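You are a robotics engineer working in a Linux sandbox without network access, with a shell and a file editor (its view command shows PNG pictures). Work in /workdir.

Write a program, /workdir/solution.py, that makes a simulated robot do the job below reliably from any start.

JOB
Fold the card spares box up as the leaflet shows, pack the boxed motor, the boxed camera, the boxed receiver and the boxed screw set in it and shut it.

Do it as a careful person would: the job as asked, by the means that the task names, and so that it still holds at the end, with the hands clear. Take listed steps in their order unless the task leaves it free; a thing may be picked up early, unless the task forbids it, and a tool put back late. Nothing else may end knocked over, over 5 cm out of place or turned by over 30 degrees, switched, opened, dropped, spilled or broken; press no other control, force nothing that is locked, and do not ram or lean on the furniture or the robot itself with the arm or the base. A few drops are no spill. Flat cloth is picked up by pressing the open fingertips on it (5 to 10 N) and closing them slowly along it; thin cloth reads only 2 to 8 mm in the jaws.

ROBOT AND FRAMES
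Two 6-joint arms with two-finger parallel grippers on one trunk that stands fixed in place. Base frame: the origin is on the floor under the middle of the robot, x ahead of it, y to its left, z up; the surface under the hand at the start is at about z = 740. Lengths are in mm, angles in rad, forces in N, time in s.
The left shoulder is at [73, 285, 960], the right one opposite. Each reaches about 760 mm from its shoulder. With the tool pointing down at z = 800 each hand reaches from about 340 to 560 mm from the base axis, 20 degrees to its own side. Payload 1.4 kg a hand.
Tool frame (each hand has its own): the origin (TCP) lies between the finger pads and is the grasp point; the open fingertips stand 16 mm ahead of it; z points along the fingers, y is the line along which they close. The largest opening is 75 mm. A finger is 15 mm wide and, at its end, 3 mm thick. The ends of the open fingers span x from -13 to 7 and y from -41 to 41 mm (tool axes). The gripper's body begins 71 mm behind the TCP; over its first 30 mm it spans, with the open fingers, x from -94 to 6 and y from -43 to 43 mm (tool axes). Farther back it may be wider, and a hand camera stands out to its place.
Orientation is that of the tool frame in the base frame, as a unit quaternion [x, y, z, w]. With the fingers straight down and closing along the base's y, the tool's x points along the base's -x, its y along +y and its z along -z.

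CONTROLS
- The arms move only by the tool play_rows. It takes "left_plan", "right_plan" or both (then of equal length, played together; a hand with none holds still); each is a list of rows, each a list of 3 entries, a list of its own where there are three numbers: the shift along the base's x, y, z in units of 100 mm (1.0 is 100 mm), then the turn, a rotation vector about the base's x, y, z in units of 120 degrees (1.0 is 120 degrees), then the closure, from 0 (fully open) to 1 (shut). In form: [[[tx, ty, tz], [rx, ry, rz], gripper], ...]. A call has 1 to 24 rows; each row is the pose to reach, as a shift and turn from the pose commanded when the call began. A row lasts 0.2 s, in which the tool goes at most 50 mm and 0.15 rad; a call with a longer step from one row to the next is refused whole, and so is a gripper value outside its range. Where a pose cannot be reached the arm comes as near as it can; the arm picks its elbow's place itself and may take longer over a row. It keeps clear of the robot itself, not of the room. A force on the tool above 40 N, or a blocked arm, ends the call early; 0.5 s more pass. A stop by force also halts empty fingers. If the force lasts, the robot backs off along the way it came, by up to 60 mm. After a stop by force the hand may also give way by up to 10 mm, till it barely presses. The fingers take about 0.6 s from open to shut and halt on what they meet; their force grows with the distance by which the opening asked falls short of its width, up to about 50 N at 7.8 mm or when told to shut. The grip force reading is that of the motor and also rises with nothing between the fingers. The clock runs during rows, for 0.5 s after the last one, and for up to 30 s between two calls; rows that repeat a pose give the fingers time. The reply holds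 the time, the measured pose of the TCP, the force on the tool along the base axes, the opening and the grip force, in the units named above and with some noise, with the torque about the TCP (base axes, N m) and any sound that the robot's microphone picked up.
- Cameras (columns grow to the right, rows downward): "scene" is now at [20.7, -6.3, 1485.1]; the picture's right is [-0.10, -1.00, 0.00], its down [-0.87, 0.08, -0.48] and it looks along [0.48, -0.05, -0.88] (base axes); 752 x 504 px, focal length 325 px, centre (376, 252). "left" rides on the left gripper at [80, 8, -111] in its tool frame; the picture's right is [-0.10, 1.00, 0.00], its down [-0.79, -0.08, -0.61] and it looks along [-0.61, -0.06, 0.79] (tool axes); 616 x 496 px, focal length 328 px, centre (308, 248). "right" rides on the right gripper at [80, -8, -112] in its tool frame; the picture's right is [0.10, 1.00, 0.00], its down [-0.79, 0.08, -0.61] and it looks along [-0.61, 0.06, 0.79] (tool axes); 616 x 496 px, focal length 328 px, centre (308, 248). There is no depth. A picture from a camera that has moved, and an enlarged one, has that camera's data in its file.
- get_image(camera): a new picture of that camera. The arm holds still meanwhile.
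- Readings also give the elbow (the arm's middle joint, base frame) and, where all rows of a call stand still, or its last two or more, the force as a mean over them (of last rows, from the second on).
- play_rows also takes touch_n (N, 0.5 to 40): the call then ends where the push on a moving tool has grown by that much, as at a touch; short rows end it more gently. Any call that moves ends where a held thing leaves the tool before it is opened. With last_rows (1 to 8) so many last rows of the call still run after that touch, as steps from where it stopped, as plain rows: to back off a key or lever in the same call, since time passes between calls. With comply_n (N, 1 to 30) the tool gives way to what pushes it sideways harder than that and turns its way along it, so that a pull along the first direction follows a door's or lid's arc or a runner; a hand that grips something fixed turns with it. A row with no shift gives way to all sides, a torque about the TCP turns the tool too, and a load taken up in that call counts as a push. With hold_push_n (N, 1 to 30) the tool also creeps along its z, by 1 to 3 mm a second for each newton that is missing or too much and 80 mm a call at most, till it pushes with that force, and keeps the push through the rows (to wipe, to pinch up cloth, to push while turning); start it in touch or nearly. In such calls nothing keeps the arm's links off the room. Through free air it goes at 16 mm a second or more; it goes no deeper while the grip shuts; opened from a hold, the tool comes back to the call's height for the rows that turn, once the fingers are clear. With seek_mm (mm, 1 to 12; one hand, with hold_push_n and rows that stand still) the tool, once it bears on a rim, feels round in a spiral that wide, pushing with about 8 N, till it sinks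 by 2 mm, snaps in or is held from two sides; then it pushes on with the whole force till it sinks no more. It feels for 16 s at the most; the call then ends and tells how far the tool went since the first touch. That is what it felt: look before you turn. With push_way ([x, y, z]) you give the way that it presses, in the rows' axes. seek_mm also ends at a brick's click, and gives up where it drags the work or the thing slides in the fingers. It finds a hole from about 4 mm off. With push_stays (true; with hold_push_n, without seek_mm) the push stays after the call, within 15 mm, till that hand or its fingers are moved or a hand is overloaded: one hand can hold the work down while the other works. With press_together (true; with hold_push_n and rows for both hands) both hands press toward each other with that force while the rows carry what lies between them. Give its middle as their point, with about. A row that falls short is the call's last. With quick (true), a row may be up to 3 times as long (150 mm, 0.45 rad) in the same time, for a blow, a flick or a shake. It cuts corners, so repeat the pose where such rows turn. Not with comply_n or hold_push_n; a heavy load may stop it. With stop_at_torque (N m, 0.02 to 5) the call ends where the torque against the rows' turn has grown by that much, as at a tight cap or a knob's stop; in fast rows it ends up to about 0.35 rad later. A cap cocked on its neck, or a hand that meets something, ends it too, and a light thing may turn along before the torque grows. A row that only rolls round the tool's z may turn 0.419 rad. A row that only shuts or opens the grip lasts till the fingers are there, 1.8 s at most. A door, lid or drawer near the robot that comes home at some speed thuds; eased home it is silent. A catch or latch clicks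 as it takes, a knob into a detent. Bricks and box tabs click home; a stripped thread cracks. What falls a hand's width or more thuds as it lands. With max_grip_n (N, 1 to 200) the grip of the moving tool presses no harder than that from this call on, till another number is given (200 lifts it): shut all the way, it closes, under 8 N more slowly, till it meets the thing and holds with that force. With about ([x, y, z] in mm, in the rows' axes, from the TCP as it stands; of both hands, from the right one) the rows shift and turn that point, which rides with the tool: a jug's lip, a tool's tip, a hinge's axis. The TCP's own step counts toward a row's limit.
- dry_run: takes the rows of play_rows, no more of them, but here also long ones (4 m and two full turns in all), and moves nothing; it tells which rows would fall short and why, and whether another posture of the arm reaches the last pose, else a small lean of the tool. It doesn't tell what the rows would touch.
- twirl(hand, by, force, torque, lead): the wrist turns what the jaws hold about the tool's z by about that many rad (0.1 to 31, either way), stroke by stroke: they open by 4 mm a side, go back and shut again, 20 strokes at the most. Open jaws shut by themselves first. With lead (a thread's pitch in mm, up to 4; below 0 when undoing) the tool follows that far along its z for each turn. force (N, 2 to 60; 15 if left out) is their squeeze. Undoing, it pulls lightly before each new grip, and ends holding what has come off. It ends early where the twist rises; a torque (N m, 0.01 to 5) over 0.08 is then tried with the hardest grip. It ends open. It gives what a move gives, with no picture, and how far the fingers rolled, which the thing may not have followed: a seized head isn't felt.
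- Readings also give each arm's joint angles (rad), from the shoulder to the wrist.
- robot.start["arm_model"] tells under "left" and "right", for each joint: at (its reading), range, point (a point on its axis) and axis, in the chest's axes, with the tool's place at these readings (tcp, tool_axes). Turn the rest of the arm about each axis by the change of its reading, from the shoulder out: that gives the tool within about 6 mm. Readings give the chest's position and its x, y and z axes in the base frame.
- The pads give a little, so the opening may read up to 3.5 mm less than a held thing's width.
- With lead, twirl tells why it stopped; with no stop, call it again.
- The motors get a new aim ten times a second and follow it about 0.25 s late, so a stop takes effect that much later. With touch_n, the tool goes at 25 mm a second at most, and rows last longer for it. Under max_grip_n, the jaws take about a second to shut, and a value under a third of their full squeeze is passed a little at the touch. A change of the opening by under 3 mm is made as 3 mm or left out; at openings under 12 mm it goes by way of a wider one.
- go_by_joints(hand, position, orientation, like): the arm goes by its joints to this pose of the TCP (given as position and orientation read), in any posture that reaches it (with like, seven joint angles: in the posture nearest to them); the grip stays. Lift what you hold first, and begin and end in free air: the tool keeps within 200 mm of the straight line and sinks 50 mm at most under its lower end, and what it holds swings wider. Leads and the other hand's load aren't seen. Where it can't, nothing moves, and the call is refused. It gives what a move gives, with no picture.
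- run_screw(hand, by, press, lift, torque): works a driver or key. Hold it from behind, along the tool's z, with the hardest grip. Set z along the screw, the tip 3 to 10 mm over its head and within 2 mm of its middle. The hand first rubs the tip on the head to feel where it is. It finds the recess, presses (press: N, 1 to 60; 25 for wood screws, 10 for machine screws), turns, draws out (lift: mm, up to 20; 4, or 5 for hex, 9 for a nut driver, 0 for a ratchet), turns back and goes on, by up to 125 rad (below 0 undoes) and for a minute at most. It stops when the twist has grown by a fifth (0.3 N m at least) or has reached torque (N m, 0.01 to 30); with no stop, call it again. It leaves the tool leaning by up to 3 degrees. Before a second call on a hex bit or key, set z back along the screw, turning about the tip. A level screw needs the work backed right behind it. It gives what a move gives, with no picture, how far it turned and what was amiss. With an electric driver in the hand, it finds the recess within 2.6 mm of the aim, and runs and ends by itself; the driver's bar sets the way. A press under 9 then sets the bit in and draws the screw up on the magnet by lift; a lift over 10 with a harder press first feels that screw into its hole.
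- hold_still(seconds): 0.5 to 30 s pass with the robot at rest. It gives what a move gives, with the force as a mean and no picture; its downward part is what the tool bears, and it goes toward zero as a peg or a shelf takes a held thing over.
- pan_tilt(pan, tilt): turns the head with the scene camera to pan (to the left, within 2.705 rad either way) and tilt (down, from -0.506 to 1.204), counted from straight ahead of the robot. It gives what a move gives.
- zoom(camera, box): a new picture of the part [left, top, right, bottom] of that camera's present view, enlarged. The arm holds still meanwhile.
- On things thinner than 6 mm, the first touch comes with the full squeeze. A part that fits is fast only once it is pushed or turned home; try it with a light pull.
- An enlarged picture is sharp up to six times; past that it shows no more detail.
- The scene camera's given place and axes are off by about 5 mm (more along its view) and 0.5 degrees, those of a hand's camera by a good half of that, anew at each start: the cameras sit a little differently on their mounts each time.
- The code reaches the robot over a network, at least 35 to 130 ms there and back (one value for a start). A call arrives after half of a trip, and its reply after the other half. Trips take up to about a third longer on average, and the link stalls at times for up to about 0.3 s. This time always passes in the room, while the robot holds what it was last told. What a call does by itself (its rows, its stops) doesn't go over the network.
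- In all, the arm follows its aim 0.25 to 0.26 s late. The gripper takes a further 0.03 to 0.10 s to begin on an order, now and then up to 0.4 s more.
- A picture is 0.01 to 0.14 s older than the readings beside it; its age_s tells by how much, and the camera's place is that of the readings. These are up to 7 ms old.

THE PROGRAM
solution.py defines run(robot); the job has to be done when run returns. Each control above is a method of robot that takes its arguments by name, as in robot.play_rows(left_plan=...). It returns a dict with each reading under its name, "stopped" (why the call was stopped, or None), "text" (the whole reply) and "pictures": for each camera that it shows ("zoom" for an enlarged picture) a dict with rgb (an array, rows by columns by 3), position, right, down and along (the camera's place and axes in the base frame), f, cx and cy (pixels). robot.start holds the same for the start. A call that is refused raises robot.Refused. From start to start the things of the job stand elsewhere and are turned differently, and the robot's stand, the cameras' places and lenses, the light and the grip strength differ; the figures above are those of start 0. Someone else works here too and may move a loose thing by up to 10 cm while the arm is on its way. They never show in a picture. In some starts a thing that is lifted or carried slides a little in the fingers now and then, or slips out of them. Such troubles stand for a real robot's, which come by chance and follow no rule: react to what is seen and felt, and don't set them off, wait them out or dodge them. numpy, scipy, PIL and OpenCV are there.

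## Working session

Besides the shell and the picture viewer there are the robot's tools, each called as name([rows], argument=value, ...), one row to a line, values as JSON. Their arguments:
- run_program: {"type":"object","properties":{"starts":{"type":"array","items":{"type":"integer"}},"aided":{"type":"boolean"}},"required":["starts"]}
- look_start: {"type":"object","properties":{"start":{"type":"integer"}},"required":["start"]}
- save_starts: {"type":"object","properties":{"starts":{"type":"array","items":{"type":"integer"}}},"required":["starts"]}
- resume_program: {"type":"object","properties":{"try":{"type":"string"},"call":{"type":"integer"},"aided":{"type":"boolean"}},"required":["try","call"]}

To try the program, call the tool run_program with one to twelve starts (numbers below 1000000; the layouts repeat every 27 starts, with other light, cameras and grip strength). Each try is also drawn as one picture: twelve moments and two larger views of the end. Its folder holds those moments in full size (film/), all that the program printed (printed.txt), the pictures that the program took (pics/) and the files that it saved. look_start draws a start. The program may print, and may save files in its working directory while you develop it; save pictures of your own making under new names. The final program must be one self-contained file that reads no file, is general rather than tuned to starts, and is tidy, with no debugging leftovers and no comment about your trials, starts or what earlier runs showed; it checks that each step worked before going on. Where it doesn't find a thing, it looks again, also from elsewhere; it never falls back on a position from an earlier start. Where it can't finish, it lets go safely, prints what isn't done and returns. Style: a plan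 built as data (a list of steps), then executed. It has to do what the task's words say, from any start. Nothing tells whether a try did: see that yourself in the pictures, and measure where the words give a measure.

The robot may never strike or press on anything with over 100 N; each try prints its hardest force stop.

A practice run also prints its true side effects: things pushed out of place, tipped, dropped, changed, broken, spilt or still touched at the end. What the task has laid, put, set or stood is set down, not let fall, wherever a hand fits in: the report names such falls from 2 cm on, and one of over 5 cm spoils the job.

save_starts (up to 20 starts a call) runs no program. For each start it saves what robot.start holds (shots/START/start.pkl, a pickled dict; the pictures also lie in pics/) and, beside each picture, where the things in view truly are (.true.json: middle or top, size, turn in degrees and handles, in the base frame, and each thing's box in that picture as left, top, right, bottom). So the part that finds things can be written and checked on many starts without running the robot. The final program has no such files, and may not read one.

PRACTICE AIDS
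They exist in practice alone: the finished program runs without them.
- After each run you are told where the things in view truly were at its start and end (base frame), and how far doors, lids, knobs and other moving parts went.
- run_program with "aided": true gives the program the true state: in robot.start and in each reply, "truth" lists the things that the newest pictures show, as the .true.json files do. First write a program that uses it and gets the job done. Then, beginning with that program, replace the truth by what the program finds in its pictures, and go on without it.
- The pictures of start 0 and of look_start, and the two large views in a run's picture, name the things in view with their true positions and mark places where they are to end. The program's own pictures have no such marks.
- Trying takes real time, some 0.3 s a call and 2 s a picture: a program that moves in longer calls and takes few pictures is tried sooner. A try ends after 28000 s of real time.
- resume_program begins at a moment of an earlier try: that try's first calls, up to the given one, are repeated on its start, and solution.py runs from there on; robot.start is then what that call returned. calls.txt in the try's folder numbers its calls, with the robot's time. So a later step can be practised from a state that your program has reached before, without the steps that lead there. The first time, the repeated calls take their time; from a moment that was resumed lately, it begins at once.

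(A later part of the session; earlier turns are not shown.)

```bash
cd /workdir && cat src/55_lid.py
```

```text
def firm_ear(work, hand):
    """Hook a back ear forward and squeeze it against its side, so that it stays clear of the back wall."""
    rig, box, s = work.rig, work.box, SIDE[hand]
    spot = box.at(-35, -50 * s, CARD)
    holder = standing(rig.arm[OTHER[hand]], spot, box.R @ (-s * Y), 25)
    press_down(rig, {OTHER[hand]: contact(spot, holder, (0, 0, 0), 0.0)}, 17)
    lean = max(5.0, 1.25 * reaching_lean(rig.arm[hand], box.at(110, 96 * s, 0)))
    R = box.R @ ry(-rad(lean)) @ frame(-Z, -X)

    def jaws(u, opening):
        return box.at(u + 6 + 31 * np.tan(rad(lean)), 96.5 * s, 14), R, opening

    approach(rig, {hand: jaws(104, 58.0)})
    rig.move({hand: [jaws(42, 58.0)]}, 50, rest=1)
    rig.move({hand: [jaws(42, 13.0)]}, rest=5)
    work.see("ear")
    rig.move({hand: [jaws(42, 58.0), jaws(42, 58.0), jaws(85, 58.0)]}, 60)
    let_up(rig, HANDS, 60)
    work.box = box.folded(hand + " back ear", 88)


def handle(work, box, push=0.0):
    """The right hand's pose on the front wall.

    work.grasp is its place along the wall, its lean and its height; work.slip how far it was seen to be off that.
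    """
    along, lean, height = work.grasp
    box = box.moved(box.middle + box.R[:2, :2] @ work.slip[:2], box.heading + work.slip[2])
    return box.at(-73, along, height), box.placing("base")[0] @ rx(rad(lean)) @ frame(-Z, -Y), 0.0, -push * Z


def take_box(work, grasp):
    rig, work.grasp, work.slip = work.rig, grasp, np.zeros(3)
    pose = (*handle(work, work.box)[:2], 40.0)
    approach(rig, {"right": drawn_back(pose, 50)})
    rig.move({"right": [pose]}, 50)
    rig.move({"right": [(*pose[:2], 0.0)]}, rest=4)
    check_grip(rig, "right", "front wall", 5.0, 13.0)


def carry_box(work, place, pitch=0.0):
    path = way_to(work.box, *work.place(place))
    work.box = path[-1].pitched(pitch)
    work.rig.move({"right": [lifted(handle(work, box.pitched(2)), 3) for box in path] + [handle(work, work.box, 4)]}, 50, rest=2)


def leave_box(work, place=None):
    park(work.rig, ["left"])
    if place:
        carry_box(work, place)
    let_go(work, "right", 40.0, 30)


def bring_box(work, grasp, place, pitch=0.0):
    """Take the box by its front wall, carry it to a place and see that it has got there."""
    work.grasp, work.slip = grasp, np.zeros(3)
    if slack(work.rig.arm["right"].joints(*handle(work, work.box)[:2])) < 0.05:
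        take_box(work, (-12, 30, 17))
        leave_box(work, "middle")
        work.look()
    take_box(work, grasp)
    for _ in range(2):
        carry_box(work, place, pitch)
        meant = work.box
        work.look(held=True)
        work.slip += vec(*(meant.middle - work.box.middle) @ work.box.R[:2, :2], meant.heading - work.box.heading)
        if nearness(work.box, *work.place(place)) >= 0:
            break


def take_flap(work, panel, grip, slope, width=38.0):
    """Pinch a flap with the left hand; the closing jaws bend it up to slope."""
    rig, box = work.rig, work.box
    along, radius, skew, side = grip
    start, depth = box.folds[panel], width - radius
    _, out, _, normal = box.folded(panel, slope).crease(panel)
    R = box.folded(panel, slope).pinch(panel, *grip)[1]

    def jaws(angle, opening=None, back=0.0):
        edge = box.folded(panel, angle).pinch(panel, along, width + back, skew, side)[0]
        opening = depth * np.tan(rad(slope - angle)) + CARD if opening is None else opening
        return edge - depth * out + (opening - CARD) / 2 * normal, R, opening

    approach(rig, {"left": jaws(start, 46.0, 32)}, max(SAFE_HEIGHT, jaws(start)[0][2] + 25))
    rig.move({"left": [jaws(start, 46.0, 2)]}, 40, rest=1)
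    work.see("under " + panel)
    midway = jaws((start + slope) / 2)
    rig.move({"left": [(*midway[:2], 34.0)]}, 30, rest=1)
    rig.move({"left": [(*midway[:2], 0.0)]}, rest=5)
    check_grip(rig, "left", panel)
    work.box = box.folded(panel, slope)


def bend(work, panel, grip, *stages):
    """Lead the pinched flap through stages of (its own angle, the back wall's, the lid's); the right hand lays the box flat."""
    box = work.box
    knots = np.array([(box.folds[panel], box.folds["back wall"], box.folds["lid"], box.pitch), *[(*s, 0) for s in stages]], float)
    steps = np.concatenate([np.linspace(a, b, 2 + int(np.abs(b - a).max() / 8)) for a, b in zip(knots, knots[1:])])
    boxes = [box.folded(panel, a).folded("back wall", b).folded("lid", c).pitched(d) for a, b, c, d in steps]
    work.rig.move({"left": [(*b.pinch(panel, *grip), 0.0, b.crease("lid")[1] - 2 * Z * (b.folds["back wall"] < 6)) for b in boxes],
                   "right": [handle(work, b, 5) for b in boxes]}, 70, rest=2)
    work.box = boxes[-1]


def raise_lid(work, place, pitch, edge, then=None):
    """With the box tipped, put a finger under the lid's left edge; level the box and push back wall and lid upright."""
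    bring_box(work, (-42, 41, 17), place, max(0.0, pitch - work.box.folds["back wall"] / 3))
    rig, box = work.rig, work.box

    def pin(there, force, gap=0.0):
        slope = rad(there.pitch + there.folds["back wall"] + there.folds["lid"])
        R = box.R @ rz(rad(14)) @ rx(-rad(48)) @ frame(-Z, -Y)
        normal = there.crease("lid")[3]
        spot = (FINGER_EDGE, 6.5 * min(1, 2 * slope) * np.sign(R[:, 1] @ -box.R[:, 0]), -30)
        return contact(there.at(190, edge, -gap, "lid"), R, spot, 0.0, force * normal)

    def state(pitch, back, lid):
        return box.pitched(pitch).folded("back wall", back).folded("lid", lid)

    under = pin(box, 0, 14)
    approach(rig, {"left": (under[0] + 37 * box.R[:, 1], *under[1:3])}, under[0][2] + 60)
    rig.move({"left": [under]}, 40)
    work.see("under")
    back, lid = box.folds["back wall"], box.folds["lid"]
    stages = [(box, 0.3), (state(box.pitch / 2, back / 2 + 14, lid + 2), 2.9), (state(0, max(32, back + box.pitch), lid + 3), 2.6)]
    rig.move({"left": [pin(*stage) for stage in stages], "right": [handle(work, b, 5) for b, _ in stages]}, 30)
    work.see("32")
    rig.move({"left": [pin(state(0, back, lid + 3), 2.3) for back in (45, 60, 75, 90)] + [pin(state(0, 90, 22), 3.5)]}, 60, rest=2)
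    work.see("upright")
    rig.wait(5)
    rig.move({"left": [pin(state(0, back, 10), force) for back, force in ((80, 1), (65, 0.5), (48, 0), (35, 0))]}, 60)
    pose = rig.goal("left")
    rig.move({"left": [(pose[0] + 37 * box.R[:, 1], *pose[1:3])]}, 80)
    work.box = state(0, 43, lid + 1)
    leave_box(work, then)


def fold_flap(work, panel, grasp, grip, slope, end, times, stays, then=None):
    folds = work.box.folds
    bring_box(work, grasp, panel, 0.46 * max(0.0, 14 - folds["back wall"] - 0.6 * folds["lid"]))
    take_flap(work, panel, grip, slope)
    work.see("taken")
    bend(work, panel, grip, (80, 3, 1))
    for _ in range(times):
        bend(work, panel, grip, (100, 2, 0), (end, 2, 0))
        if times > 1:
            work.rig.wait(10)
    work.see("far")
    bend(work, panel, grip, (100, 3, 1), (stays, 8, 3))
    let_go(work, "left", 36.0, 24)
    leave_box(work, then)


def touching(box, panel, u, v, R, gap=0.0):
    """Where the shut fingertips are over (u, v) of a panel's outer face when some part of the fingers touches it."""
    turn, _ = box.placing(panel)
    hull = np.array([(x, y * (3 + 0.12 * z + 0.0016 * z * z), -z) for z in range(0, 60, 3) for x in (6, -6 - 0.93 * z)
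                     for y in (-1, 1)], float) @ R.T @ turn
    outline = np.array(PANELS[panel][3], np.float32)
    over = [cv2.pointPolygonTest(outline, (u + du, v + dv), False) >= 0 for du, dv, _ in hull]
    return box.at(u, v, -hull[over, 2].max() - gap, panel)


def lid_at(box, lid, tuck=None):
    return box.folded("back wall", 90).folded("lid", lid).folded("tuck", box.folds["tuck"] if tuck is None else tuck)


def lean_lid(work):
    """Hold the box by its front wall and push the back wall upright and the lid a third of the way over."""
    bring_box(work, (-60, 56, 37), "shutting")
    rig, box = work.rig, work.box

    def pin(back, lid, force=0.0, down=0.0, gap=0.0):
        there, total = box.folded("back wall", back).folded("lid", lid), back + lid
        R = box.R @ rz(rad(np.interp(total, (80, 112), (14, 0)))) @ rx(-rad(np.interp(total, (95, 148), (48, 33)))) @ frame(-Z, -Y)
        _, out, _, normal = there.crease("lid")
        return touching(there, "lid", 248, np.interp(total, (70, 105), (68, 45)), R, gap), R, 0.0, force * normal - down * out

    back, lid = box.folds["back wall"], box.folds["lid"]
    behind = pin(back, lid, gap=12)
    approach(rig, {"left": (behind[0] + 50 * box.R[:, 1], *behind[1:3])}, behind[0][2] + 50)
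    rig.move({"left": [behind]}, 50)
    rig.move({"left": [pin(back, lid, 0.2), pin(60, lid + 2, 0.7), pin(75, lid + 4, 1.2), pin(90, lid + 5, 1.7), pin(90, 20, 2.3, 0.5),
                       pin(90, 30, 2.1, 1.2)]}, 60, rest=1)
    work.see("120")
    let_go(work, "right", 24.0, 45)
    work.box = lid_at(box, 28)


def astride(box, lid, tuck, lean, bending, closing, gap=0.0):
    """The right hand astride the lid's front edge: one fingertip on the tuck, the other just off the lid.

    It pushes with these moments (N mm) about the tuck's crease and the lid's.
    """
    there, turn = lid_at(box, lid, tuck), box.R @ ry(-rad(lean))
    point, outward = there.at(289, -8, 0, "tuck"), -there.crease("lid")[3]
    opening = float(np.clip(2 + (there.at(200, 0, 0, "lid") - point) @ outward / (turn[:, 0] @ outward), 32, 72))
    levers = [np.cross(there.crease(panel)[2], point - there.crease(panel)[0]) for panel in ("tuck", "lid")]
    return contact(point + opening / 2 * turn[:, 0] + gap * Z, turn @ rx(rad(36)) @ frame(-Z, -Y), (FINGER_EDGE, 0, 0), opening,
                   np.linalg.pinv(levers) @ vec(bending, closing))


def backing(box, force, gap=0.0):
    """The left hand's fingers behind the back wall."""
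    R = box.R @ ry(rad(12)) @ rx(-rad(38)) @ frame(-Z, -Y)
    return box.at(81 + gap, 0, 38), R, 0.0, -force * box.R[:, 0]


def cup(work, stages, speed):
    """Lead the right hand through stages astride the lid's edge; the left one takes its push at the back."""
    poses = [astride(work.box, *stage) for stage in stages]
    work.rig.move({"right": poses, "left": [backing(work.box, 0.8 + 1.2 * max(0.0, pose[3] @ work.box.R[:, 0])) for pose in poses]},
                  speed, rest=1)


def lower_lid(work):
    """The right hand takes the lid over by its front edge and draws it down; the left one goes behind the back wall."""
    rig, box = work.rig, work.box
    start, loose = box.folds["back wall"] + box.folds["lid"] - 90, box.folds["tuck"]
    above = astride(box, start, loose, -4, 0, 0, 22)
    rig.travel({"right": (above[0] + box.R @ vec(-10, -15, 10), *above[1:3])})
    rig.move({"right": [above, astride(box, start, loose, -4, 0, 0), astride(box, start + 6, loose + 15, -4, 50, 200)]}, 30, rest=1)
    work.see("astride")
    pose = rig.goal("left")
    rig.move({"left": [(pose[0] + box.R @ vec(30, 5, 5), *pose[1:3]), lifted(backing(box, 0, 40), 60), backing(box, 0, 12), backing(box, 0)]}, 60)
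    work.see("behind")
    cup(work, [(lid, tuck, -4, 48, 200) for lid, tuck in np.linspace((start + 6, loose + 15), (61, 72), 5)], 40)
    work.see("lowered")


def tuck_in(work):
    """Bend the tuck under with the front finger, lead it in behind the front wall and press the lid home with the rear one."""
    rig, box = work.rig, work.box
    cup(work, [(62, 85, -4, 100, 190), (63, 98, -4, 160, 180), (64, 110, -4, 225, 180)], 15)
    work.see("bent")
    cup(work, [(70, 110, 2, 225, 180), (75, 110, 7, 225, 200)], 20)
    work.see("75")
    cup(work, [(80, 108, 10, 215, 240)], 20)
    work.see("in")

    def pressing(lid, lean, force, opening):
        turn = box.R @ ry(-rad(lean))
        return contact(lid_at(box, lid).at(198, -8, 0, "lid") - opening / 2 * turn[:, 0], turn @ rx(rad(36)) @ frame(-Z, -Y),
                       (FINGER_EDGE, 0, 0), opening, -force * Z)

    rig.move({"right": [pressing(81, 6, 5, 72.0), pressing(83, -12, 7, 72.0)], "left": [backing(box, 1.5), backing(box, 1.5)]}, 25, rest=1)
    work.see("off")
    rig.move({"right": [pressing(85, -10, 8, 48.0), pressing(90, -1, 10, 48.0)]}, 20, rest=2)
    work.see("home")
    rig.wait(15)
    rig.move({"left": [backing(box, 0, 15)]}, 40)
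    let_up(rig, HANDS, 80)
    work.box = lid_at(box, 92, 85)


def press_home(work):
    """Press on the front wall over both tabs, which seats them fully."""
    rig, box = work.rig, work.box
    press_down(rig, {hand: (box.at(-73, 62 * s, 49), box.R @ rx(-s * rad(29)) @ frame(-Z, s * Y), 6.0) for hand, s in SIDE.items()}, 20)
    rig.wait(3)
    work.see("pressed")
    let_up(rig, HANDS, 60)


def shut_lid(work):
    lean_lid(work)
    work.look(held=True)
    work.mark("leant")
    lower_lid(work)
    work.mark("low")
    tuck_in(work)
```

```bash
cd /workdir && cat src/10_math.py src/20_arm.py src/25_box.py
```

```text
import re
from collections import namedtuple

import cv2
import numpy as np
from scipy.ndimage import map_coordinates
from scipy.optimize import least_squares
from scipy.spatial.transform import Rotation

# ---------------------------------------------------------------- geometry

X, Y, Z = np.eye(3)
rad, deg = np.radians, np.degrees
TABLE = 740.0


class Failed(Exception):
    """A step could not be done."""


class Stopped(Failed):
    """The robot ended a move early."""


def vec(*values):
    return np.array(values, float)


def norm(v):
    return float(np.linalg.norm(v))


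def unit(v):
    return np.asarray(v, float) / max(norm(v), 1e-9)


def expm(v):
    return cv2.Rodrigues(np.asarray(v, float))[0]


def logm(R):
    return Rotation.from_matrix(R).as_rotvec()


def rx(a):
    return expm(X * a)


def ry(a):
    return expm(Y * a)


def rz(a):
    return expm(Z * a)


def frame(z, x):
    """Tool orientation with the fingers along z and the camera side toward x."""
    z = unit(z)
    x = unit(np.asarray(x, float) - z * np.dot(x, z))
    return np.column_stack([x, np.cross(z, x), z])


DOWN = frame(-Z, -X)


# ---------------------------------------------------------------- arms

HANDS = ("left", "right")
SIDE = {"left": 1.0, "right": -1.0}
OTHER = {"left": "right", "right": "left"}
JOINT_LOW = vec(-2.583, -1.536, 0.42, -1.536, 0.035, -2.059)
JOINT_HIGH = vec(3.019, 2.059, 3.054, 1.536, 3.107, 2.059)
TOOL_AT_ZERO = np.array([[0.0, 0, 1], [0, 1, 0], [-1, 0, 0]])
WRIST_TO_TCP = vec(44, 0, 166.3)
TCP_TO_TIP = vec(0, 0, 16)
FULL_OPENING = 75.0
JOINT_GIVE = 1e-3 / vec(80, 80, 80, 12, 12, 10)
MOST_GIVE = 122.0
WRIST_FLEX = vec(0, 0, 0, 0.11, 0.11, 0)
NO_PUSH = np.zeros(3)
BALL = np.array([unit(np.subtract(corner, 1)) for corner in np.ndindex(3, 3, 3)])


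def chain(hand, q):
    """TCP position and orientation, and each joint's point and axis."""
    s = -SIDE[hand]
    base = vec(60, 300 * SIDE[hand], 960)
    R0 = rz(s * q[0])
    R1 = R0 @ ry(q[1])
    R2 = R1 @ ry(q[2] - np.pi / 2)
    R3 = R2 @ ry(q[3])
    R4 = R3 @ rz(-s * (q[4] - np.pi / 2))
    R = R4 @ rx(s * q[5]) @ TOOL_AT_ZERO
    shoulder = base + 20 * R0[:, 0]
    elbow = shoulder + 264 * R1[:, 2]
    forearm = elbow + R2 @ vec(245, 0, 60)
    wrist = forearm + 74 * R3[:, 0]
    points = np.array([base, shoulder, elbow, forearm, wrist, wrist])
    axes = np.array([s * Z, R0[:, 1], R0[:, 1], R0[:, 1], -s * R3[:, 2], s * R4[:, 0]])
    return wrist + R @ WRIST_TO_TCP, R, points, axes


def inverse(hand, p, R):
    """Joint angles for a TCP pose; beyond reach the elbow comes out straight."""
    s = -SIDE[hand]
    w = p - R @ WRIST_TO_TCP - vec(60, 300 * SIDE[hand], 960)
    yaw = np.arctan2(w[1], w[0])
    M = rz(-yaw) @ R @ TOOL_AT_ZERO.T
    pitch, swing = np.arctan2(-M[2, 0], M[0, 0]), np.arcsin(np.clip(M[1, 0], -1, 1))
    M = rz(-swing) @ ry(-pitch) @ M
    out, up = np.hypot(w[0], w[1]) - 20 - 74 * np.cos(pitch), w[2] + 74 * np.sin(pitch)
    a, b, d = 264.0, np.hypot(245, 60), np.hypot(out, up)
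    q1 = np.arctan2(out, up) - np.arccos(np.clip((a * a + d * d - b * b) / (2 * a * d), -1, 1))
    q2 = np.pi - np.arccos(np.clip((a * a + b * b - d * d) / (2 * a * b), -1, 1)) + np.arctan2(60, 245)
    return vec(s * yaw, q1, q2, pitch - q1 - q2 + np.pi / 2, np.pi / 2 - s * swing,
               s * np.arctan2(M[2, 1], M[1, 1]))


def slack(q):
    """How far the nearest joint is from its end, in rad."""
    return float(np.minimum(q - JOINT_LOW, JOINT_HIGH - q).min())


class Arm:
    """One arm: where its fingertips truly are, and how its joints trail their aim.

    error holds joint offsets (6), base turn (3) and shift (3), camera turn (3)
    and shift (3), and the wrist's droop under its own weight.
    """

    ERROR_MEAN = np.r_[np.zeros(18), rad(0.55)]
    ERROR_SPREAD = np.r_[rad([0.2, 0.5, 0.6, 5, 3, 3]), rad([0.7, 0.7, 1.0]), 25, 15, 6,
                         rad([0.3] * 3), 2.5, 2.5, 3, rad(0.15)]

    def __init__(self, hand, start):
        self.hand = hand
        self.base = vec(60, 300 * SIDE[hand], 900)
        self.error = self.ERROR_MEAN.copy()
        self.read(start)
        p, R = chain(hand, self.q)[:2]
        self.aim = (p, R)
        self.goal, self.strained, self.push = self.q.copy(), self.q.copy(), NO_PUSH
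        self.opening = float(start[hand + "_width"])
        self.way, self.astray = np.zeros(6), False
        self.band = rad([0.35, 1.6, 0.85, 0.9, 0.9, 0.9])
        self.bias = np.zeros(6)
        lens = Camera.of(start["pictures"][hand])
        self.mount = (R.T @ (lens.p - p), R.T @ lens.R)

    def read(self, reply):
        q = np.delete(np.array(reply[self.hand + "_joint angles"], float), 2)
        p, _, points, axes = chain(self.hand, q)
        jacobian = np.cross(axes, p - points).T
        miss = np.array(reply[self.hand + "_position"]) - p
        self.q = q + jacobian.T @ np.linalg.solve(jacobian @ jacobian.T + 1e4 * np.eye(3), miss)
        self.width, self.grip = float(reply[self.hand + "_width"]), float(reply[self.hand + "_finger_force"])
        self.force = np.array(reply[self.hand + "_force"], float)

    def offsets(self, q, error):
        _, R, points, axes = chain(self.hand, q)
        hand_mass = points[4] + 59 * R[:, 2]
        link_mass = (points[3] + points[4]) / 2
        droop = np.zeros(6)
        droop[3] = np.cross(hand_mass - points[3] + 0.45 * (link_mass - points[3]), -Z) @ axes[3]
        droop[4] = np.cross(hand_mass - points[4], -Z) @ axes[4]
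        return error[:6] + error[18] * 0.00981 * droop

    def pose(self, q=None, error=None):
        """True pose of the point midway between the fingertips."""
        q = self.q + WRIST_FLEX * (self.q - self.strained) if q is None else q
        error = self.error if error is None else error
        p, R = chain(self.hand, q + self.offsets(q, error))[:2]
        lean = expm(error[6:9])
        return self.base + lean @ (p + R @ TCP_TO_TIP - self.base) + error[9:12], lean @ R

    def joints(self, tip, R):
        """Joint readings at which the fingertips truly have this pose."""
        lean = expm(self.error[6:9]).T
        p = self.base + lean @ (tip - R @ TCP_TO_TIP - self.error[9:12] - self.base)
        q = inverse(self.hand, p, lean @ R)
        return q - self.offsets(q, self.error)

    def lens(self, q=None, error=None):
        """True pose of the hand camera."""
        error = self.error if error is None else error
        tip, R = self.pose(q, error)
        return tip + R @ (self.mount[0] + error[15:18] - TCP_TO_TIP), R @ expm(error[12:15]) @ self.mount[1]

    def hulls(self):
        """Clouds of points whose hulls cover the hand and the links."""
        tip, R = self.pose()
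        _, _, points, axes = chain(self.hand, self.q + self.offsets(self.q, self.error))
        points = self.base + (points - self.base) @ expm(self.error[6:9]).T + self.error[9:12]
        shoulder, elbow, forearm, wrist = points[1:5]
        jaws = [(x, y * min(46, self.width / 2 + 4 + 0.26 * z), -z) for z, flare in ((0, 7), (54, 58), (72, 95), (112, 95))
                for x in (-flare, 8) for y in (-1, 1)]
        bulge = 62 * unit(np.cross(forearm - elbow, axes[1]))
        rods = [(tip + R @ vec(-44, 0, -100), wrist, 42), (tip + R @ vec(0, 0, -133), tip + R @ vec(85, 0, -131), 22),
                (wrist, wrist + 64 * SIDE[self.hand] * axes[4], 44), (wrist, forearm, 48), (forearm, elbow + bulge, 46),
                (elbow, shoulder, 58)]
        return [tip + np.array(jaws) @ R.T] + [np.r_[a + radius * BALL, b + radius * BALL] for a, b, radius in rods]

    def lead(self, q, push):
        """The aim that draws the joints to q against their friction, the fingertips pushing with that force."""
        self.goal, self.push = q, push
        p, R, points, axes = chain(self.hand, q)
        levers = np.cross(axes, p + R @ TCP_TO_TIP - points)
        give = JOINT_GIVE * (1 + WRIST_FLEX) * (levers @ push)
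        q = q + give * MOST_GIVE / max(MOST_GIVE, norm(give @ levers))
        self.way = np.clip(self.way + (q - self.strained) / rad(0.12), -1, 1)
        self.strained = q
        aim = np.clip(q + self.way * self.band + self.bias, JOINT_LOW - 0.05 * np.eye(6)[2] + 0.02, JOINT_HIGH - 0.02)
        return chain(self.hand, aim)[:2]

    def row(self, p, R, opening):
        """The row that takes the aim to this pose."""
        return [((p - self.aim[0]) / 100).tolist(), (logm(R @ self.aim[1].T) / rad(120)).tolist(),
                float(np.clip(1 - opening / FULL_OPENING, 0, 1))]

    def halt(self):
        """A call was stopped, and the robot has taken the measured pose for its aim."""
        self.aim, self.way, self.push = chain(self.hand, self.q)[:2], np.zeros(6), NO_PUSH
        self.goal = self.strained = self.q.copy()
        self.astray = True

    def learn(self):
        """After a move through free air, adapt to what each joint fell short by."""
        short = np.clip(self.goal - self.q, -rad(1), rad(1)) * (np.abs(self.way) > 0.99)
        self.band = np.clip(self.band + 0.2 * short * self.way, rad(0.1), rad(2.5))
        self.bias += 0.15 * short


class Rig:
    """Both arms and the cameras, in true coordinates."""

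    def __init__(self, robot):
        self.robot = robot
        self.arm = {hand: Arm(hand, robot.start) for hand in HANDS}
        self.scene = Camera.of(robot.start["pictures"]["scene"])
        self.heard = []

    def note(self, reply):
        for arm in self.arm.values():
            arm.read(reply)
        self.heard += re.findall(r"\w+", reply.get("heard") or "")
        return reply

    def send(self, rows, **options):
        """Play rows of (joint angles, opening, push) for one or both hands."""
        aims = {hand: [(*self.arm[hand].lead(q, push), opening, push) for q, opening, push in rows[hand]]
                for hand in rows}
        last = {hand: (*self.arm[hand].aim, self.arm[hand].opening, NO_PUSH) for hand in rows}
        aims = subdivide(last, aims, 49.0, 0.148)
        played, total, misses = 0, len(next(iter(aims.values()))), 0
        while played < total:
            count = min(24, total - played)
            plans = {hand + "_plan": [self.arm[hand].row(*aim[:3]) for aim in aims[hand][played:played + count]]
                     for hand in rows}
            reply = self.note(self.robot.play_rows(**plans, **options))
            short = re.search(r"(\w+) hand out of reach.*?row (\d+)", reply["text"])
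            played += int(short.group(2)) if short else count
            for hand in rows:
                *self.arm[hand].aim, self.arm[hand].opening = aims[hand][played - 1][:3]
            if short:
                self.arm[short.group(1)].astray, misses = True, misses + 1
            if reply["stopped"] or misses > 8:
                for arm in self.arm.values():
                    arm.halt()
                raise Stopped(reply["stopped"] or "a pose was out of reach")

    def wait(self, seconds):
        self.note(self.robot.hold_still(seconds=seconds))

    def recover_aim(self, hand):
        """Rows count from the robot's aim; where that is in doubt, set it outright."""
        arm = self.arm[hand]
        try:
            self.note(self.robot.go_by_joints(hand=hand, position=arm.aim[0].tolist(), like=np.insert(arm.q, 2, 0).tolist(),
                                              orientation=Rotation.from_matrix(arm.aim[1]).as_quat().tolist()))
            arm.astray = False
        except self.robot.Refused:
            pass

    def goal(self, hand):
        arm = self.arm[hand]
        return (*arm.pose(arm.goal), arm.opening, arm.push)

    def move(self, paths, speed=150.0, rest=0, **options):
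        """Lead the fingertips through (point, orientation, opening, push); None keeps the value before."""
        dense = subdivide({hand: self.goal(hand) for hand in paths}, paths, speed * 0.2, min(0.11, speed / 500))
        rows = {hand: [(self.arm[hand].joints(p, R), *more) for p, R, *more in dense[hand]] for hand in paths}
        self.send({hand: r + r[-1:] * rest for hand, r in rows.items()}, **options)

    def travel(self, goals, speed=200.0):
        """Go straight to poses in free air, turning each wrist the way its joints allow."""
        paths = {}
        for hand, (p, R, opening, *_) in goals.items():
            arm = self.arm[hand]
            p0, q0, q1 = self.goal(hand)[0], arm.goal, arm.joints(p, R)
            paths[hand] = [(p0 + t * (p - p0), arm.pose(q0 + t * (q1 - q0))[1], opening)
                           for t in (0.2, 0.4, 0.6, 0.8, 0.94, 0.985, 1)]
        self.move(paths, speed)
        for hand, (p, *_) in goals.items():
            if not self.arm[hand].astray:
                self.arm[hand].learn()
            elif p[2] > TABLE + 150:
                self.recover_aim(hand)

    def make_up(self, hand, most):
        """The push that should take the fingertips the rest of the way to their goal; at most so much more."""
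        arm = self.arm[hand]
        p, R, points, axes = chain(hand, arm.goal)
        levers = np.cross(axes, p + R @ TCP_TO_TIP - points)
        more = 0.7 * np.linalg.solve(levers.T @ (JOINT_GIVE[:, None] * levers), self.goal(hand)[0] - arm.pose()[0])
        return arm.push + more * min(1.0, most / max(norm(more), 1e-9))

    def look(self, hand):
        """A picture of a hand camera, with that camera's true pose."""
        picture = self.robot.get_image(camera=hand)["pictures"][hand]
        return Camera.of(picture).placed(*self.arm[hand].lens())

    def turn_head(self, pan):
        self.note(self.robot.pan_tilt(pan=pan, tilt=1.08))
        self.scene = Camera.of(self.robot.get_image(camera="scene")["pictures"]["scene"])

    def overview(self, points):
        """An enlarged picture of the scene camera that holds these points."""
        height, width = self.scene.rgb.shape[:2]
        pixels = self.scene.project(np.reshape(points, (-1, 3)))
        size = vec(width, height)
        half = size * min(0.5, max(np.max(np.ptp(pixels, axis=0) / size) / 2, 1 / 12))
        middle = np.clip((pixels.min(0) + pixels.max(0)) / 2, half, size - half)
        box = [int(round(v)) for v in np.r_[middle - half, middle + half]]
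        picture = self.robot.zoom(camera="scene", box=box)["pictures"]["zoom"]
        return Camera.of(picture).placed(self.scene.p, self.scene.R)


def subdivide(start, paths, shift, turn):
    """Fill in equally long lists of poses so that no step exceeds shift and turn."""
    dense = {hand: [] for hand in paths}
    for poses in zip(*paths.values()):
        end = {hand: tuple(old if new is None else new for new, old in zip((*pose, NO_PUSH), start[hand]))
               for hand, pose in zip(paths, poses)}
        steps = {hand: (end[hand][0] - start[hand][0], logm(end[hand][1] @ start[hand][1].T),
                        end[hand][3] - start[hand][3]) for hand in paths}
        count = max(1, *(int(np.ceil(max(norm(d) / shift, norm(w) / turn, norm(f) / shift)))
                         for d, w, f in steps.values()))
        for hand, (d, w, f) in steps.items():
            p, R, opening, push = start[hand]
            dense[hand] += [(p + t * d, expm(t * w) @ R, opening + t * (end[hand][2] - opening), push + t * f)
                            for t in np.arange(1, count + 1) / count]
        start = end
    return dense




# ---------------------------------------------------------------- the box
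# Box coordinates: u from the front wall toward the lid, v to the left, w up from the table.

CARD = 3.0
HINGE_LEVEL = 1.5


def both_halves(half):
    return half + [(u, -v) for u, v in half[::-1]]


# Panel: (panel that it hangs on, middle of its crease, way out from the crease, outline when flat).
PANELS = {
    "base": (None, (0, 0), (1, 0), both_halves([(76.5, 96.5), (-76.5, 96.5)])),
    "front wall": ("base", (-76.5, 0), (-1, 0), both_halves([(-76.5, 98.3), (-121.7, 98.3)])),
    "wall top": ("front wall", (-121.7, 0), (-1, 0), both_halves([(-121.7, 94.4), (-128.6, 94.4)])),
    "inner wall": ("wall top", (-128.6, 0), (-1, 0), both_halves(
        [(-128.6, 94.1), (-172.4, 91.4), (-172.4, 71), (-175.4, 69.5), (-175.4, 37.5), (-172.4, 36)])),
    "back wall": ("base", (76.5, 0), (1, 0), both_halves([(122.7, 97.2), (76.5, 97.2)])),
    "lid": ("back wall", (122.7, 0), (1, 0), both_halves([(265.3, 93.2), (122.7, 93.2)])),
    "tuck": ("lid", (265.3, 0), (1, 0), both_halves([(303, 76.3), (265.3, 87.6)])),
}
for _hand, _s in SIDE.items():
    for _name, _parent, (_u, _v), (_du, _dv), _outline in [
        ("side", "base", (0, 96.5), (0, 1), [(73.3, 96.5), (73.3, 142.1), (-73.3, 142.1), (-73.3, 96.5)]),
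        ("front ear", _hand + " side", (-73.3, 120), (-1, 0),
         [(-73.3, 100.2), (-73.3, 140.3), (-112.5, 140.3), (-132.7, 130.3), (-132.7, 100.2)]),
        ("back ear", _hand + " side", (73.3, 120), (1, 0),
         [(126.2, 100.2), (126.2, 130.3), (106.5, 140.3), (73.3, 140.3), (73.3, 100.2)]),
        ("wing", "lid", (207, 91.5), (0, 1), [(260, 91.5), (245, 129.8), (169.3, 129.8), (152, 120.8), (139, 111),
                                             (130, 100), (127.5, 91.5)]),
    ]:
        PANELS[_hand + " " + _name] = (_parent, (_u, _s * _v), (_du, _s * _dv),
                                      [(u, _s * v) for u, v in _outline][::int(_s)])


FLAPS = [panel for panel in PANELS if panel != "base"]


class Box:
    """Where the box lies, and by how many degrees each crease is folded."""

    def __init__(self, middle, heading, folds=None, pitch=0.0):
        self.middle, self.heading, self.pitch = np.array(middle, float), heading, pitch
        self.folds = dict(folds or dict.fromkeys(FLAPS, 0.0))
        self.R = rz(heading)
        base, foot = self.R @ ry(-rad(pitch)), vec(-78, 0, 0)
        self.placings = {"base": (base, vec(*middle, TABLE) + (self.R - base) @ foot)}

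    @classmethod
    def of(cls, numbers):
        return cls(numbers[:2], rad(numbers[2]), dict(zip(FLAPS, numbers[4:])), numbers[3])

    def numbers(self):
        return vec(*self.middle, deg(self.heading), self.pitch, *(self.folds[panel] for panel in FLAPS))

    def folded(self, panel, angle):
        return Box(self.middle, self.heading, {**self.folds, panel: angle}, self.pitch)

    def moved(self, middle, heading):
        return Box(middle, heading, self.folds, self.pitch)

    def pitched(self, angle):
        """The box tipped forward over the foot of its front wall."""
        return Box(self.middle, self.heading, self.folds, angle)

    def placing(self, panel):
        """Turn and shift that take a panel's flat coordinates to where it is."""
        if panel not in self.placings:
            parent, crease, (du, dv), _ = PANELS[panel]
            R, p = self.placing(parent)
            turned = R @ expm(vec(dv, -du, 0) * rad(self.folds[panel]))
            self.placings[panel] = turned, p + (R - turned) @ vec(*crease, HINGE_LEVEL)
        return self.placings[panel]

    def at(self, u, v, w, panel="base"):
        R, p = self.placing(panel)
        return p + R @ vec(u, v, w)

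    def crease(self, panel):
        """A panel's own frame: its crease's middle, the way out, the crease's axis, and its inner face's normal."""
        R, p = self.placing(panel)
        out = vec(*PANELS[panel][2], 0)
        return p + R @ vec(*PANELS[panel][1], HINGE_LEVEL), R @ out, R @ np.cross(out, Z), R[:, 2]

    def pinch(self, panel, along, radius, skew, side):
        """Pose of fingers that hold a panel by its faces; skew leans the hand along the crease."""
        middle, out, axis, _ = self.crease(panel)
        return middle + along * axis + radius * out, frame(-np.cos(rad(skew)) * out - np.sin(rad(skew)) * axis, side * axis)



class Tray:
    """The square tray that holds the parts."""

    HALF, FLOOR, RIM = 100.0, 4.0, 10.0

    def __init__(self, middle, heading):
        self.middle, self.heading = np.array(middle, float), heading

    def at(self, u, v, w):
        return vec(*self.middle, TABLE) + rz(self.heading) @ vec(u, v, w)

    def gap(self, point):
        """How far a point is from the tray, seen from above."""
        return norm(np.maximum(np.abs(rz(-self.heading) @ (point - self.at(0, 0, 0)))[:2] - self.HALF, 0))

    def left_rim(self):
        return max(self.at(u, v, 0)[1] for u in (-self.HALF, self.HALF) for v in (-self.HALF, self.HALF))
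```

```bash
cd /workdir && cat src/45_work.py src/60_pack.py src/70_plan.py; cat dev/go dev/e5.py dev/e6.py dev/e3.py dev/x.py dev/p.py
```

```text
# ---------------------------------------------------------------- keeping track

class Work:
    """What is known of the things of the job, and the looks that keep it up to date.

    box is what the last move should have left, seen what the last look found.
    """

    def __init__(self, robot):
        self.rig = Rig(robot)
        self.box = self.seen = self.tray = self.grasp = None
        self.slip, self.parts, self.finished = np.zeros(3), {}, set()

    def place(self, name):
        return places(self.tray)[name]

    def view(self, points, margin):
        """These points and so much around them in a new scene picture, without what the robot hides."""
        camera = self.rig.overview([points + vec(x, y, 0) for x in (-margin, margin) for y in (-margin, margin)])
        return View(camera, points, margin, [PLATE, *(hull for arm in self.rig.arm.values() for hull in arm.hulls())])

    def hand_view(self, points, margin):
        return View(self.rig.look("right"), points, margin, self.rig.arm["right"].hulls()[:1])

    def look(self, held=False):
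        """Find the box and its folds: where they are expected, else all around."""
        known = LOCKED if "click" in self.finished else {}
        fixed = list(known) + ([] if held else ["pitch"])
        guesses = [Box(box.middle, box.heading, {**box.folds, **known}, box.pitch * held) for box in (self.box, self.seen)]

        def near(guess):
            shapes = [box_corners(box.moved(guess.middle, guess.heading))[0] for box in guesses]
            return Fit(self.view(np.vstack(shapes), 40), guess, fixed).solve()

        fit = near(guesses[0])
        for guess in guesses:
            if fit.match() < 0.5:
                rough = Fit(self.view(box_corners(guess)[0], 140), guess, fixed)
                rough.shift(range(-45, 46, 5), 136, 8)
                fit = max(fit, near(rough.box()), key=Fit.match)
        self.match = fit.match()
        if fit.match() < 0.25:
            raise Failed("the box is not to be seen")
        self.box = self.seen = fit.box()

    def sight(self, names, view=None):
        """Look for parts on and about the tray and in the box; tells whether the first of them was seen."""
        around = [self.tray.at(u, v, 0) for u in (-120, 120) for v in (-120, 120)]
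        colours = Colours(view or self.view(np.array(around + [self.box.at(u, 70, 0) for u in (-40, 40)]), 60))
        found = []
        for name in names:
            score, part = colours.part(PARTS[name])
            expected = name in self.parts and norm(part.middle - self.parts[name].middle) < 12
            self.score = score
            if score > (0.85 if expected else 1.05):
                self.parts[name] = part
                found.append(name)
        return names[0] in found


# ---------------------------------------------------------------- packing

# What the fingers have to keep clear of, as (u, v, length, width): the walls, and all behind the back ears.
WALLS = [(-73, 0, 8, 196), (0, 97, 150, 5), (0, -97, 150, 5), (170, 0, 200, 196)]


def jaws_on(part, opening, height=0.0):
    return vec(*part.middle, PART_LEVEL + 10 + height), rz(part.heading) @ rx(rad(28)) @ frame(-Z, -Y), opening


def obstacles(work, name):
    walls = [Part(work.box.at(u, v, 0)[:2], work.box.heading, (length, width, 48)) for u, v, length, width in WALLS]
    return walls + [part for other, part in work.parts.items() if other != name]


def room(box, part):
    """How far a part lies within that stretch of the box's floor which the wings and the tuck leave free."""
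    u, v, w = ((part.corners() - box.at(0, 0, 0)) @ box.R).T
    return min(u.min() + 55, 66 - u.max(), 80 - np.abs(v).max(), 46 - w.max())


def choose_grasp(work, name):
    """The part as the jaws should take it, and their opening."""
    arm, things = work.rig.arm["right"], obstacles(work, name)

    def merit(grasp):
        part, opening = grasp
        fingers = part.spots([side * (opening / 2 + out) for side in (-1, 1) for out in (0, 5)], np.linspace(-18, 12, 4))
        reach = min(slack(arm.joints(*jaws_on(part, 0, height)[:2])) for height in (0, 56))
        return (min(4, *(thing.gap(fingers) for thing in things)) + 200 * min(reach - 0.05, 0)
                - 2 * part.heading ** 2 + 0.15 * (opening - 1.5 * part.size[0]))

    sides = [work.parts[name].turned(quarters) for quarters in (-1, 0, 1)]
    best = max(((part, min(FULL_OPENING, part.size[0] + spare)) for part in sides for spare in (24, 12)), key=merit)
    if merit(best) < -10:
        raise Failed("the fingers cannot get at the " + name)
    return best


def choose_place(work, name, size):
    """The part at its place in the box, or as near to that as the others leave room for it and the fingers."""
    box, things = work.box, obstacles(work, name)

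    def placed(shift):
        return Part(box.at(*(PARTS[name].place + shift), 0)[:2], box.heading, size)

    def merit(shift):
        part = placed(shift)
        spots = part.spots(np.linspace(-1, 1, 5) * (size[0] / 2 + 11), np.linspace(-1, 1, 5) * size[1] / 2)
        return min(4, room(box, part) - 3, *(thing.gap(spots) for thing in things)) - 0.03 * norm(shift)

    return placed(max((vec(u, v) for u in range(-63, 64, 3) for v in range(-96, 97, 6)), key=merit))


def find_part(work, name):
    """Look for a part from the head, then from the right hand, over the tray and beside the box."""
    rig = work.rig
    if work.sight([name, *(other for other in PARTS if other != name)]):
        return
    for spot in (work.tray.at(0, 0, 0), work.box.at(-20, -90, 0)):
        pose = viewpoint(rig.arm["right"], spot, 95, 0, 0)
        if pose:
            rig.travel({"right": pose})
            if work.sight([name], work.hand_view(spot[None], 170)):
                return
    raise Failed("the %s is not to be seen" % name)


def pack(work, name):
    """Carry a part low over the wall and set it down on the box's floor."""
    rig, box = work.rig, work.box
    find_part(work, name)
    part, opening = choose_grasp(work, name)
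    approach(rig, {"right": jaws_on(part, opening, 40)}, TABLE + 90)
    work.peek(name)
    rig.move({"right": [jaws_on(part, opening)]}, 40)
    rig.move({"right": [jaws_on(part, 0.0)]}, rest=7, max_grip_n=18)
    check_grip(rig, "right", name, 14, opening - 4)
    there = choose_place(work, name, part.size)
    way = [part, there]
    if room(box, part) < -25:
        way.insert(1, there._replace(middle=box.at(min((there.middle - box.middle) @ box.R[:2, 0], 10), -135, 0)[:2]))
    rig.move({"right": [jaws_on(stage, 0.0, 56) for stage in way]}, 100, rest=1)
    rig.move({"right": [jaws_on(there, 0.0, -3)]}, 35, rest=1)
    check_grip(rig, "right", name, 14, opening - 4)
    opening = rig.arm["right"].width + 14
    rig.move({"right": [jaws_on(there, opening, -3)]}, rest=3, max_grip_n=200)
    work.parts[name] = there
    work.finished.add(name)
    rig.move({"right": [jaws_on(there, opening, 67)]}, 80)


# ---------------------------------------------------------------- the plan

def places(tray):
    """Where each part of the job is done: the box's middle and its heading."""
    ahead, near, side = tray.middle[0] + 50, tray.middle[0] - 92, tray.left_rim()

    def fixed(x, y, heading):
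        return vec(x, y), rad(heading)

    def turned(x, y, turn):
        """The heading counts from the left arm's line of reach."""
        return vec(x, y), np.arctan2(y - 300, x - 60) + rad(turn)

    return {
        "flat": fixed(np.clip(ahead, 360, 395), side + 168, -8),
        "one side up": turned(np.clip(ahead, 365, 395), max(side + 218, 135), 15),
        "folding": fixed(388, side + 150, -8),
        "first raise": fixed(max(near, 368), side + 137, -4),
        "tuck": turned(max(near, 325), side + 155, 85),
        "right wing": turned(max(near, 352), 248, -2),
        "left wing": turned(max(near, 350), max(side + 180, 135), 24),
        "second raise": fixed(max(near, 355), side + 145, -8),
        "packing": fixed(max(near, 340), side + 145, -15),
        "shutting": turned(max(near, 365), side + 160, 35),
        "middle": turned(max(near, 345), side + 240, 15),
    }


# A check tells by how much (mm or degrees) the work is better than a step has to leave it.

def finished(thing):
    return lambda work: 0 if thing in work.finished else -np.inf


def lies_at(place):
    return lambda work: nearness(work.box, *work.place(place))


def folded(panel, least):
    return lambda work: work.box.folds[panel] - least


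def upright(work):
    return min(work.box.folds[hand + " side"] for hand in HANDS) - 80


def packed(name):
    """A part that fell into the box is taken up again and set down, if the fingers can get at it."""
    def check(work):
        return min(room(work.box, work.parts[name]), 0 if name in work.finished else -1) if work.sight([name]) else -np.inf
    return check


def shut(work):
    return work.box.folds["back wall"] + work.box.folds["lid"] - 172


# A step whose check gives spare or more beforehand is left out.
Step = namedtuple("Step", "name action arguments check spare", defaults=(np.inf,))
TRIES, LEEWAY = 3, 6.0

PLAN = [
    Step("find the blank and the tray", survey, (), finished("survey")),
    Step("lay the blank straight", lay_blank, (), lies_at("flat"), 0),
    Step("fold the left side up", fold_side, ("left side", (20, 20, -28, -1), "one side up"), folded("left side", 72)),
    Step("fold the right side up", fold_side, ("right side", (0, 22, 33, 1), "folding"), folded("right side", 72)),
    Step("fold the left front ear in", fold_ear, ("left", "front"), folded("left front ear", 58)),
    Step("fold the right front ear in", fold_ear, ("right", "front"), folded("right front ear", 58)),
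    Step("fold the left back ear in", fold_ear, ("left", "back"), folded("left back ear", 58)),
    Step("fold the right back ear in", fold_ear, ("right", "back"), folded("right back ear", 58)),
    Step("set the box back in place", set_back, ("right side", (0, 22, 33, 1), "folding"), lies_at("folding"), 0),
    Step("raise the front wall", raise_front, (), folded("front wall", 35)),
    Step("set the sides upright", straighten_sides, (), upright),
    Step("roll the inner wall over", roll_front, (), finished("click")),
    Step("firm the left back ear", firm_ear, ("left",), folded("left back ear", 81), 7),
    Step("firm the right back ear", firm_ear, ("right",), folded("right back ear", 81), 7),
    Step("raise the back wall and lid", raise_lid, ("first raise", 18, 129.8), folded("back wall", 30)),
    Step("fold the tuck in", fold_flap, ("tuck", (-12, 30, 17), (58, 20, -40, -1), 25, 108, 1, 62, "middle"), folded("tuck", 45)),
    Step("fold the right wing in", fold_flap, ("right wing", (-58, 56, 36), (22, 20, 20, 1), 50, 150, 2, 88), folded("right wing", 81)),
    Step("fold the left wing in", fold_flap, ("left wing", (-40, 38, 17), (0, 20, -28, -1), 50, 150, 2, 88), folded("left wing", 81)),
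    Step("stand the lid up again", raise_lid, ("second raise", 13, 93.2, "packing"), folded("back wall", 30)),
    *[Step("pack the " + name, pack, (name,), packed(name)) for name in PARTS],
    Step("shut the lid", shut_lid, (), shut),
    Step("press the front wall home", press_home, (), shut),
]


def retreat(rig):
    """Open both hands where they are, draw them back and park them."""
    for _ in range(3):
        try:
            for hand in HANDS:
                pose = rig.goal(hand)
                if pose[0][2] < TABLE + 200:
                    if 1 < rig.arm[hand].width < 60 and rig.arm[hand].grip > 8:
                        pose = (*pose[:2], min(FULL_OPENING, rig.arm[hand].width + 22))
                    rig.move({hand: [pose[:3]] * 3 + [drawn_back(pose, 30), lifted(drawn_back(pose, 30), 60)]}, 60, max_grip_n=200)
            park(rig)
            return
        except Stopped:
            pass


def attempt(work, step):
    """Try a step once and look at the outcome; its check's result."""
    try:
        step.action(work, *step.arguments)
        park(work.rig)
    except (Failed, work.rig.robot.Refused) as trouble:
        print("%s: %s" % (step.name, trouble))
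        dbg("FAILED", step.name, trouble)
        retreat(work.rig)
    try:
        if work.box:
            work.look()
        return step.check(work)
    except Failed as trouble:
        print("%s: %s" % (step.name, trouble))
        return -np.inf


def execute(work, plan):
    """Do the steps in order, each again while its check fails; returns those that are not done."""
    for index, step in enumerate(plan):
        if step.spare < np.inf and step.check(work) >= step.spare:
            continue
        for _ in range(TRIES):
            work.mark(step.name + " %d" % _)
            result = attempt(work, step)
            if result >= 0:
                break
        if result < -LEEWAY:
            return plan[index:]
    return []


def run(robot):
    left = execute(Work(robot), PLAN)
    print("Not done: " + "; ".join(step.name for step in left) if left else "The box is folded, packed and shut.")
#!/bin/bash
# go EXP [RUN TAG]...: build with helpers and smoke test (LAY="0 2 10" for layouts)
cd /workdir; cat dev/x.py dev/p.py $1 > /tmp/e.py; shift; dev/b.sh /tmp/e.py "$@" && python3 dev/smoke.py $LAY
SEE = True
def experiment(rig, st):
    w = Dev(rig, st); name = TAG[:-2]
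    if TAG == 'low': tuck_in(w); park(rig); w.look()
    else: go(w, name, name, 1)
def experiment(rig, st):
    import os
    w = Dev(rig, st); go(w, 'find', 'find'); w.box = Box(*w.place(os.environ.get('P', 'packing')), {**w.box.folds, **LOCKED, 'back wall': 43, 'tuck': 56, 'left wing': 88, 'right wing': 88, 'left back ear': 90, 'right back ear': 90})
    go(w, os.environ['A'], os.environ['B'])
def experiment(rig, st):
    go(Dev(rig, st))
SMOKE = False; SEE = False
def truth_pose(T, n):
    b = T['card spares box']; hd = rad(b['yaw'] + 90)
    for k in ('front wall', 'back wall'):
        if k in T and T[k]['n'] == n:
            a = T[k]['axis']; h = np.arctan2(a[1], a[0]) + np.pi / 2; h += np.pi * np.round((hd - h) / np.pi); hd = (hd + 2 * h) / 3; break
    return vec(*b['centre'][:2]), hd
def tname(k): return k.replace('lid wing', 'wing').replace('lid flap', 'tuck').replace('lid tuck', 'tuck')
ABBR = {k: {'inner wall': 'in', 'wall top': 'top', 'front wall': 'F', 'back wall': 'B', 'left side': 'L', 'right side': 'R', 'lid': 'lid', 'tuck': 'tk'}.get(k) or ''.join(w[0] for w in k.split()) for k in FLAPS}
class Dev(Work):
    """logs the estimate against the truth"""
    def __init__(s, rig, st):
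        s.rig = rig; s.box = s.seen = s.tray = s.grasp = s.off = None; s.slip, s.parts, s.finished = np.zeros(3), {}, set()
        s.turn = 0.; s.pivot = vec(364, 94); s.step = ''
        if st:
            s.box = s.seen = Box(st['middle'], st['angle'], {k: st['folds'][k] for k in FLAPS}, st.get('pitch', 0.))
            for k in ('grasp', 'turn', 'pivot', 'off', 'slip', 'finished'):
                if k in st: setattr(s, k, st[k])
            if 'finished' not in st and s.box.folds['wall top'] > 65: s.finished.add('click')
            s.parts = {k: Part(*v) for k, v in st.get('parts', {}).items()}
            s.tray = Tray(st['tray'], st['tray_heading'])
    def mine(s, p): return s.pivot + s.off + rz(s.turn)[:2, :2] @ (vec(*p[:2]) - s.pivot)
    def mark(s, tag):
        s.step = tag
        if s.box and s.tray: mark(s.rig, tag, middle=s.box.middle, angle=s.box.heading, folds=s.box.folds, pitch=s.box.pitch, off=s.off, grasp=s.grasp, turn=s.turn, pivot=s.pivot, tray=s.tray.middle, tray_heading=s.tray.heading, slip=s.slip, finished=s.finished, parts={k: tuple(v) for k, v in s.parts.items()})
    def loc(s, h):
        p, R = s.rig.arm[h].pose(); b = s.box; z = b.R.T @ R[:, 2]
        return '%s %s l%.0f,%.0f o%.1f F%s' % (h[0].upper(), np.round(b.R.T @ (p - b.at(0, 0, 0))).astype(int), deg(np.arctan2(-z[0], -z[2])), deg(np.arctan2(-z[1], -z[2])), s.rig.arm[h].width, np.round(b.R.T @ s.rig.arm[h].force).astype(int))
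    def note(s, tag): SPY.expected = s.box; SPY.tag = tag; SPY.step = s.step
    def see(s, tag=''):
        if SMOKE: return
        hands = ' '.join(s.loc(h) for h in HANDS if s.rig.arm[h].pose()[0][2] < 960)
        if SEE is True or SEE and any(k in s.step for k in SEE):
            s.note(tag); s.rig.overview([box_corners(s.box)[0] + d for d in (vec(30, 30, 0), vec(-30, -30, 0))]); SPY.show('  ' + tag); _OUT[-1] += ' | ' + hands
        else: dbg('    .', SPY.n, tag, hands)
    def peek(s, name):
        if not SMOKE: s.note('peek ' + name); s.rig.look('right')
    def look(s, held=False):
        if SMOKE: s.seen = s.box; return
        if s.off is None and 'card spares box' in SPY.T:
            s.pivot, hd = truth_pose(SPY.T, SPY.T['card spares box']['n']); s.off = s.box.middle - s.pivot; s.turn = s.box.heading - hd; t = SPY.T['order tray']
            dbg('blank', s.box.middle, float(deg(s.box.heading)), 'off', s.off, float(deg(s.turn)), 'tray', s.tray.middle, s.tray.middle - s.mine(t['centre']))
        s.note('held' if held else 'look'); n0 = len(SPY.cams); s.match = 0.
        try: Work.look(s, held)
        finally:
            T = SPY.T; b = s.box; true = None; line = ''
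            if s.off is not None:
                t = T['card spares box']; m, hd = truth_pose(T, SPY.n); hd += s.turn
                fresh = {tname(k): t['now'] for k, t in T.items() if 'now' in t and t['n'] == SPY.n}
                pitch = deg(np.arcsin(np.clip((t['centre'][2] - 741.3) / 78, -1, 1))); pitch = max(pitch, 0) if t['tilt'] > 1 and held else 0
                true = Box(s.mine(m) + 78 * (1 - np.cos(rad(pitch))) * vec(np.cos(hd), np.sin(hd)), hd, {**b.folds, **fresh}, pitch)
                SPY.cams[n0]['truth'] = (true.middle, true.heading, true.folds, true.pitch, set(fresh))
                e = b.numbers() - true.numbers(); line = 'err %.0f,%.0f,%.1f ' % tuple(e[:3]) + ('p%.0f/%.0f ' % (b.pitch, true.pitch)) * held
            dbg(SPY.n, 'HELD' if held else 'LOOK', '%d,%d,%d' % tuple(b.numbers()[:3]), 'm%.2f' % s.match + '*' * (len(SPY.cams) - n0 - 1), line +
                ' '.join('%s=%.0f' % (ABBR[k], (true or b).folds[k]) + ('(%.0f!)' % b.folds[k] if true and abs(true.folds[k] - b.folds[k]) > (12 if k in FRONT[1:] else 5) else '') for k in FLAPS))
    def sight(s, names, view=None):
        if SMOKE:
            for k in names:
                t = SMOKE.T[k]; l, w, h = PARTS[k].size
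                if k not in s.finished: s.parts[k] = Part(vec(*t['centre'][:2]), rad(t['yaw'] + 90), (w, l, h))
            return True
        s.note('sight'); ok = Work.sight(s, names, view); k = names[0]; line = ''
        if ok:
            p = s.parts[k]; line = 'uv %s hd %.0f size %s' % ((p.middle - s.box.middle) @ s.box.R[:2, :2], deg(p.heading - s.box.heading), p.size)
            if s.off is not None and k in SPY.T: t = SPY.T[k]; line += ' err %s %.0f z %d tilt %d' % (p.middle - s.mine(t['centre']), (deg(p.heading - s.turn) - t['yaw'] + 45) % 90 - 45, t['centre'][2], t['tilt'])
        dbg('   sight', k, ok, '%.2f' % s.score * (len(names) == 1), line)
        return ok
def part(first='', last=None):
    names = [s.name for s in PLAN]; a = [i for i, n in enumerate(names) if first in n][0]; b = [i for i, n in enumerate(names) if last in n][0] if last else 99
    return PLAN[a:b + 1]
def go(w, first='', last=None, tries=3):
    global TRIES; TRIES = tries; plan = part(first, last)
    if SMOKE: plan = [s._replace(check=lambda w: 0, spare=np.inf) for s in plan]
    left = execute(w, plan); dbg('LEFT', [s.name for s in left[:1]]); w.mark('end')
```

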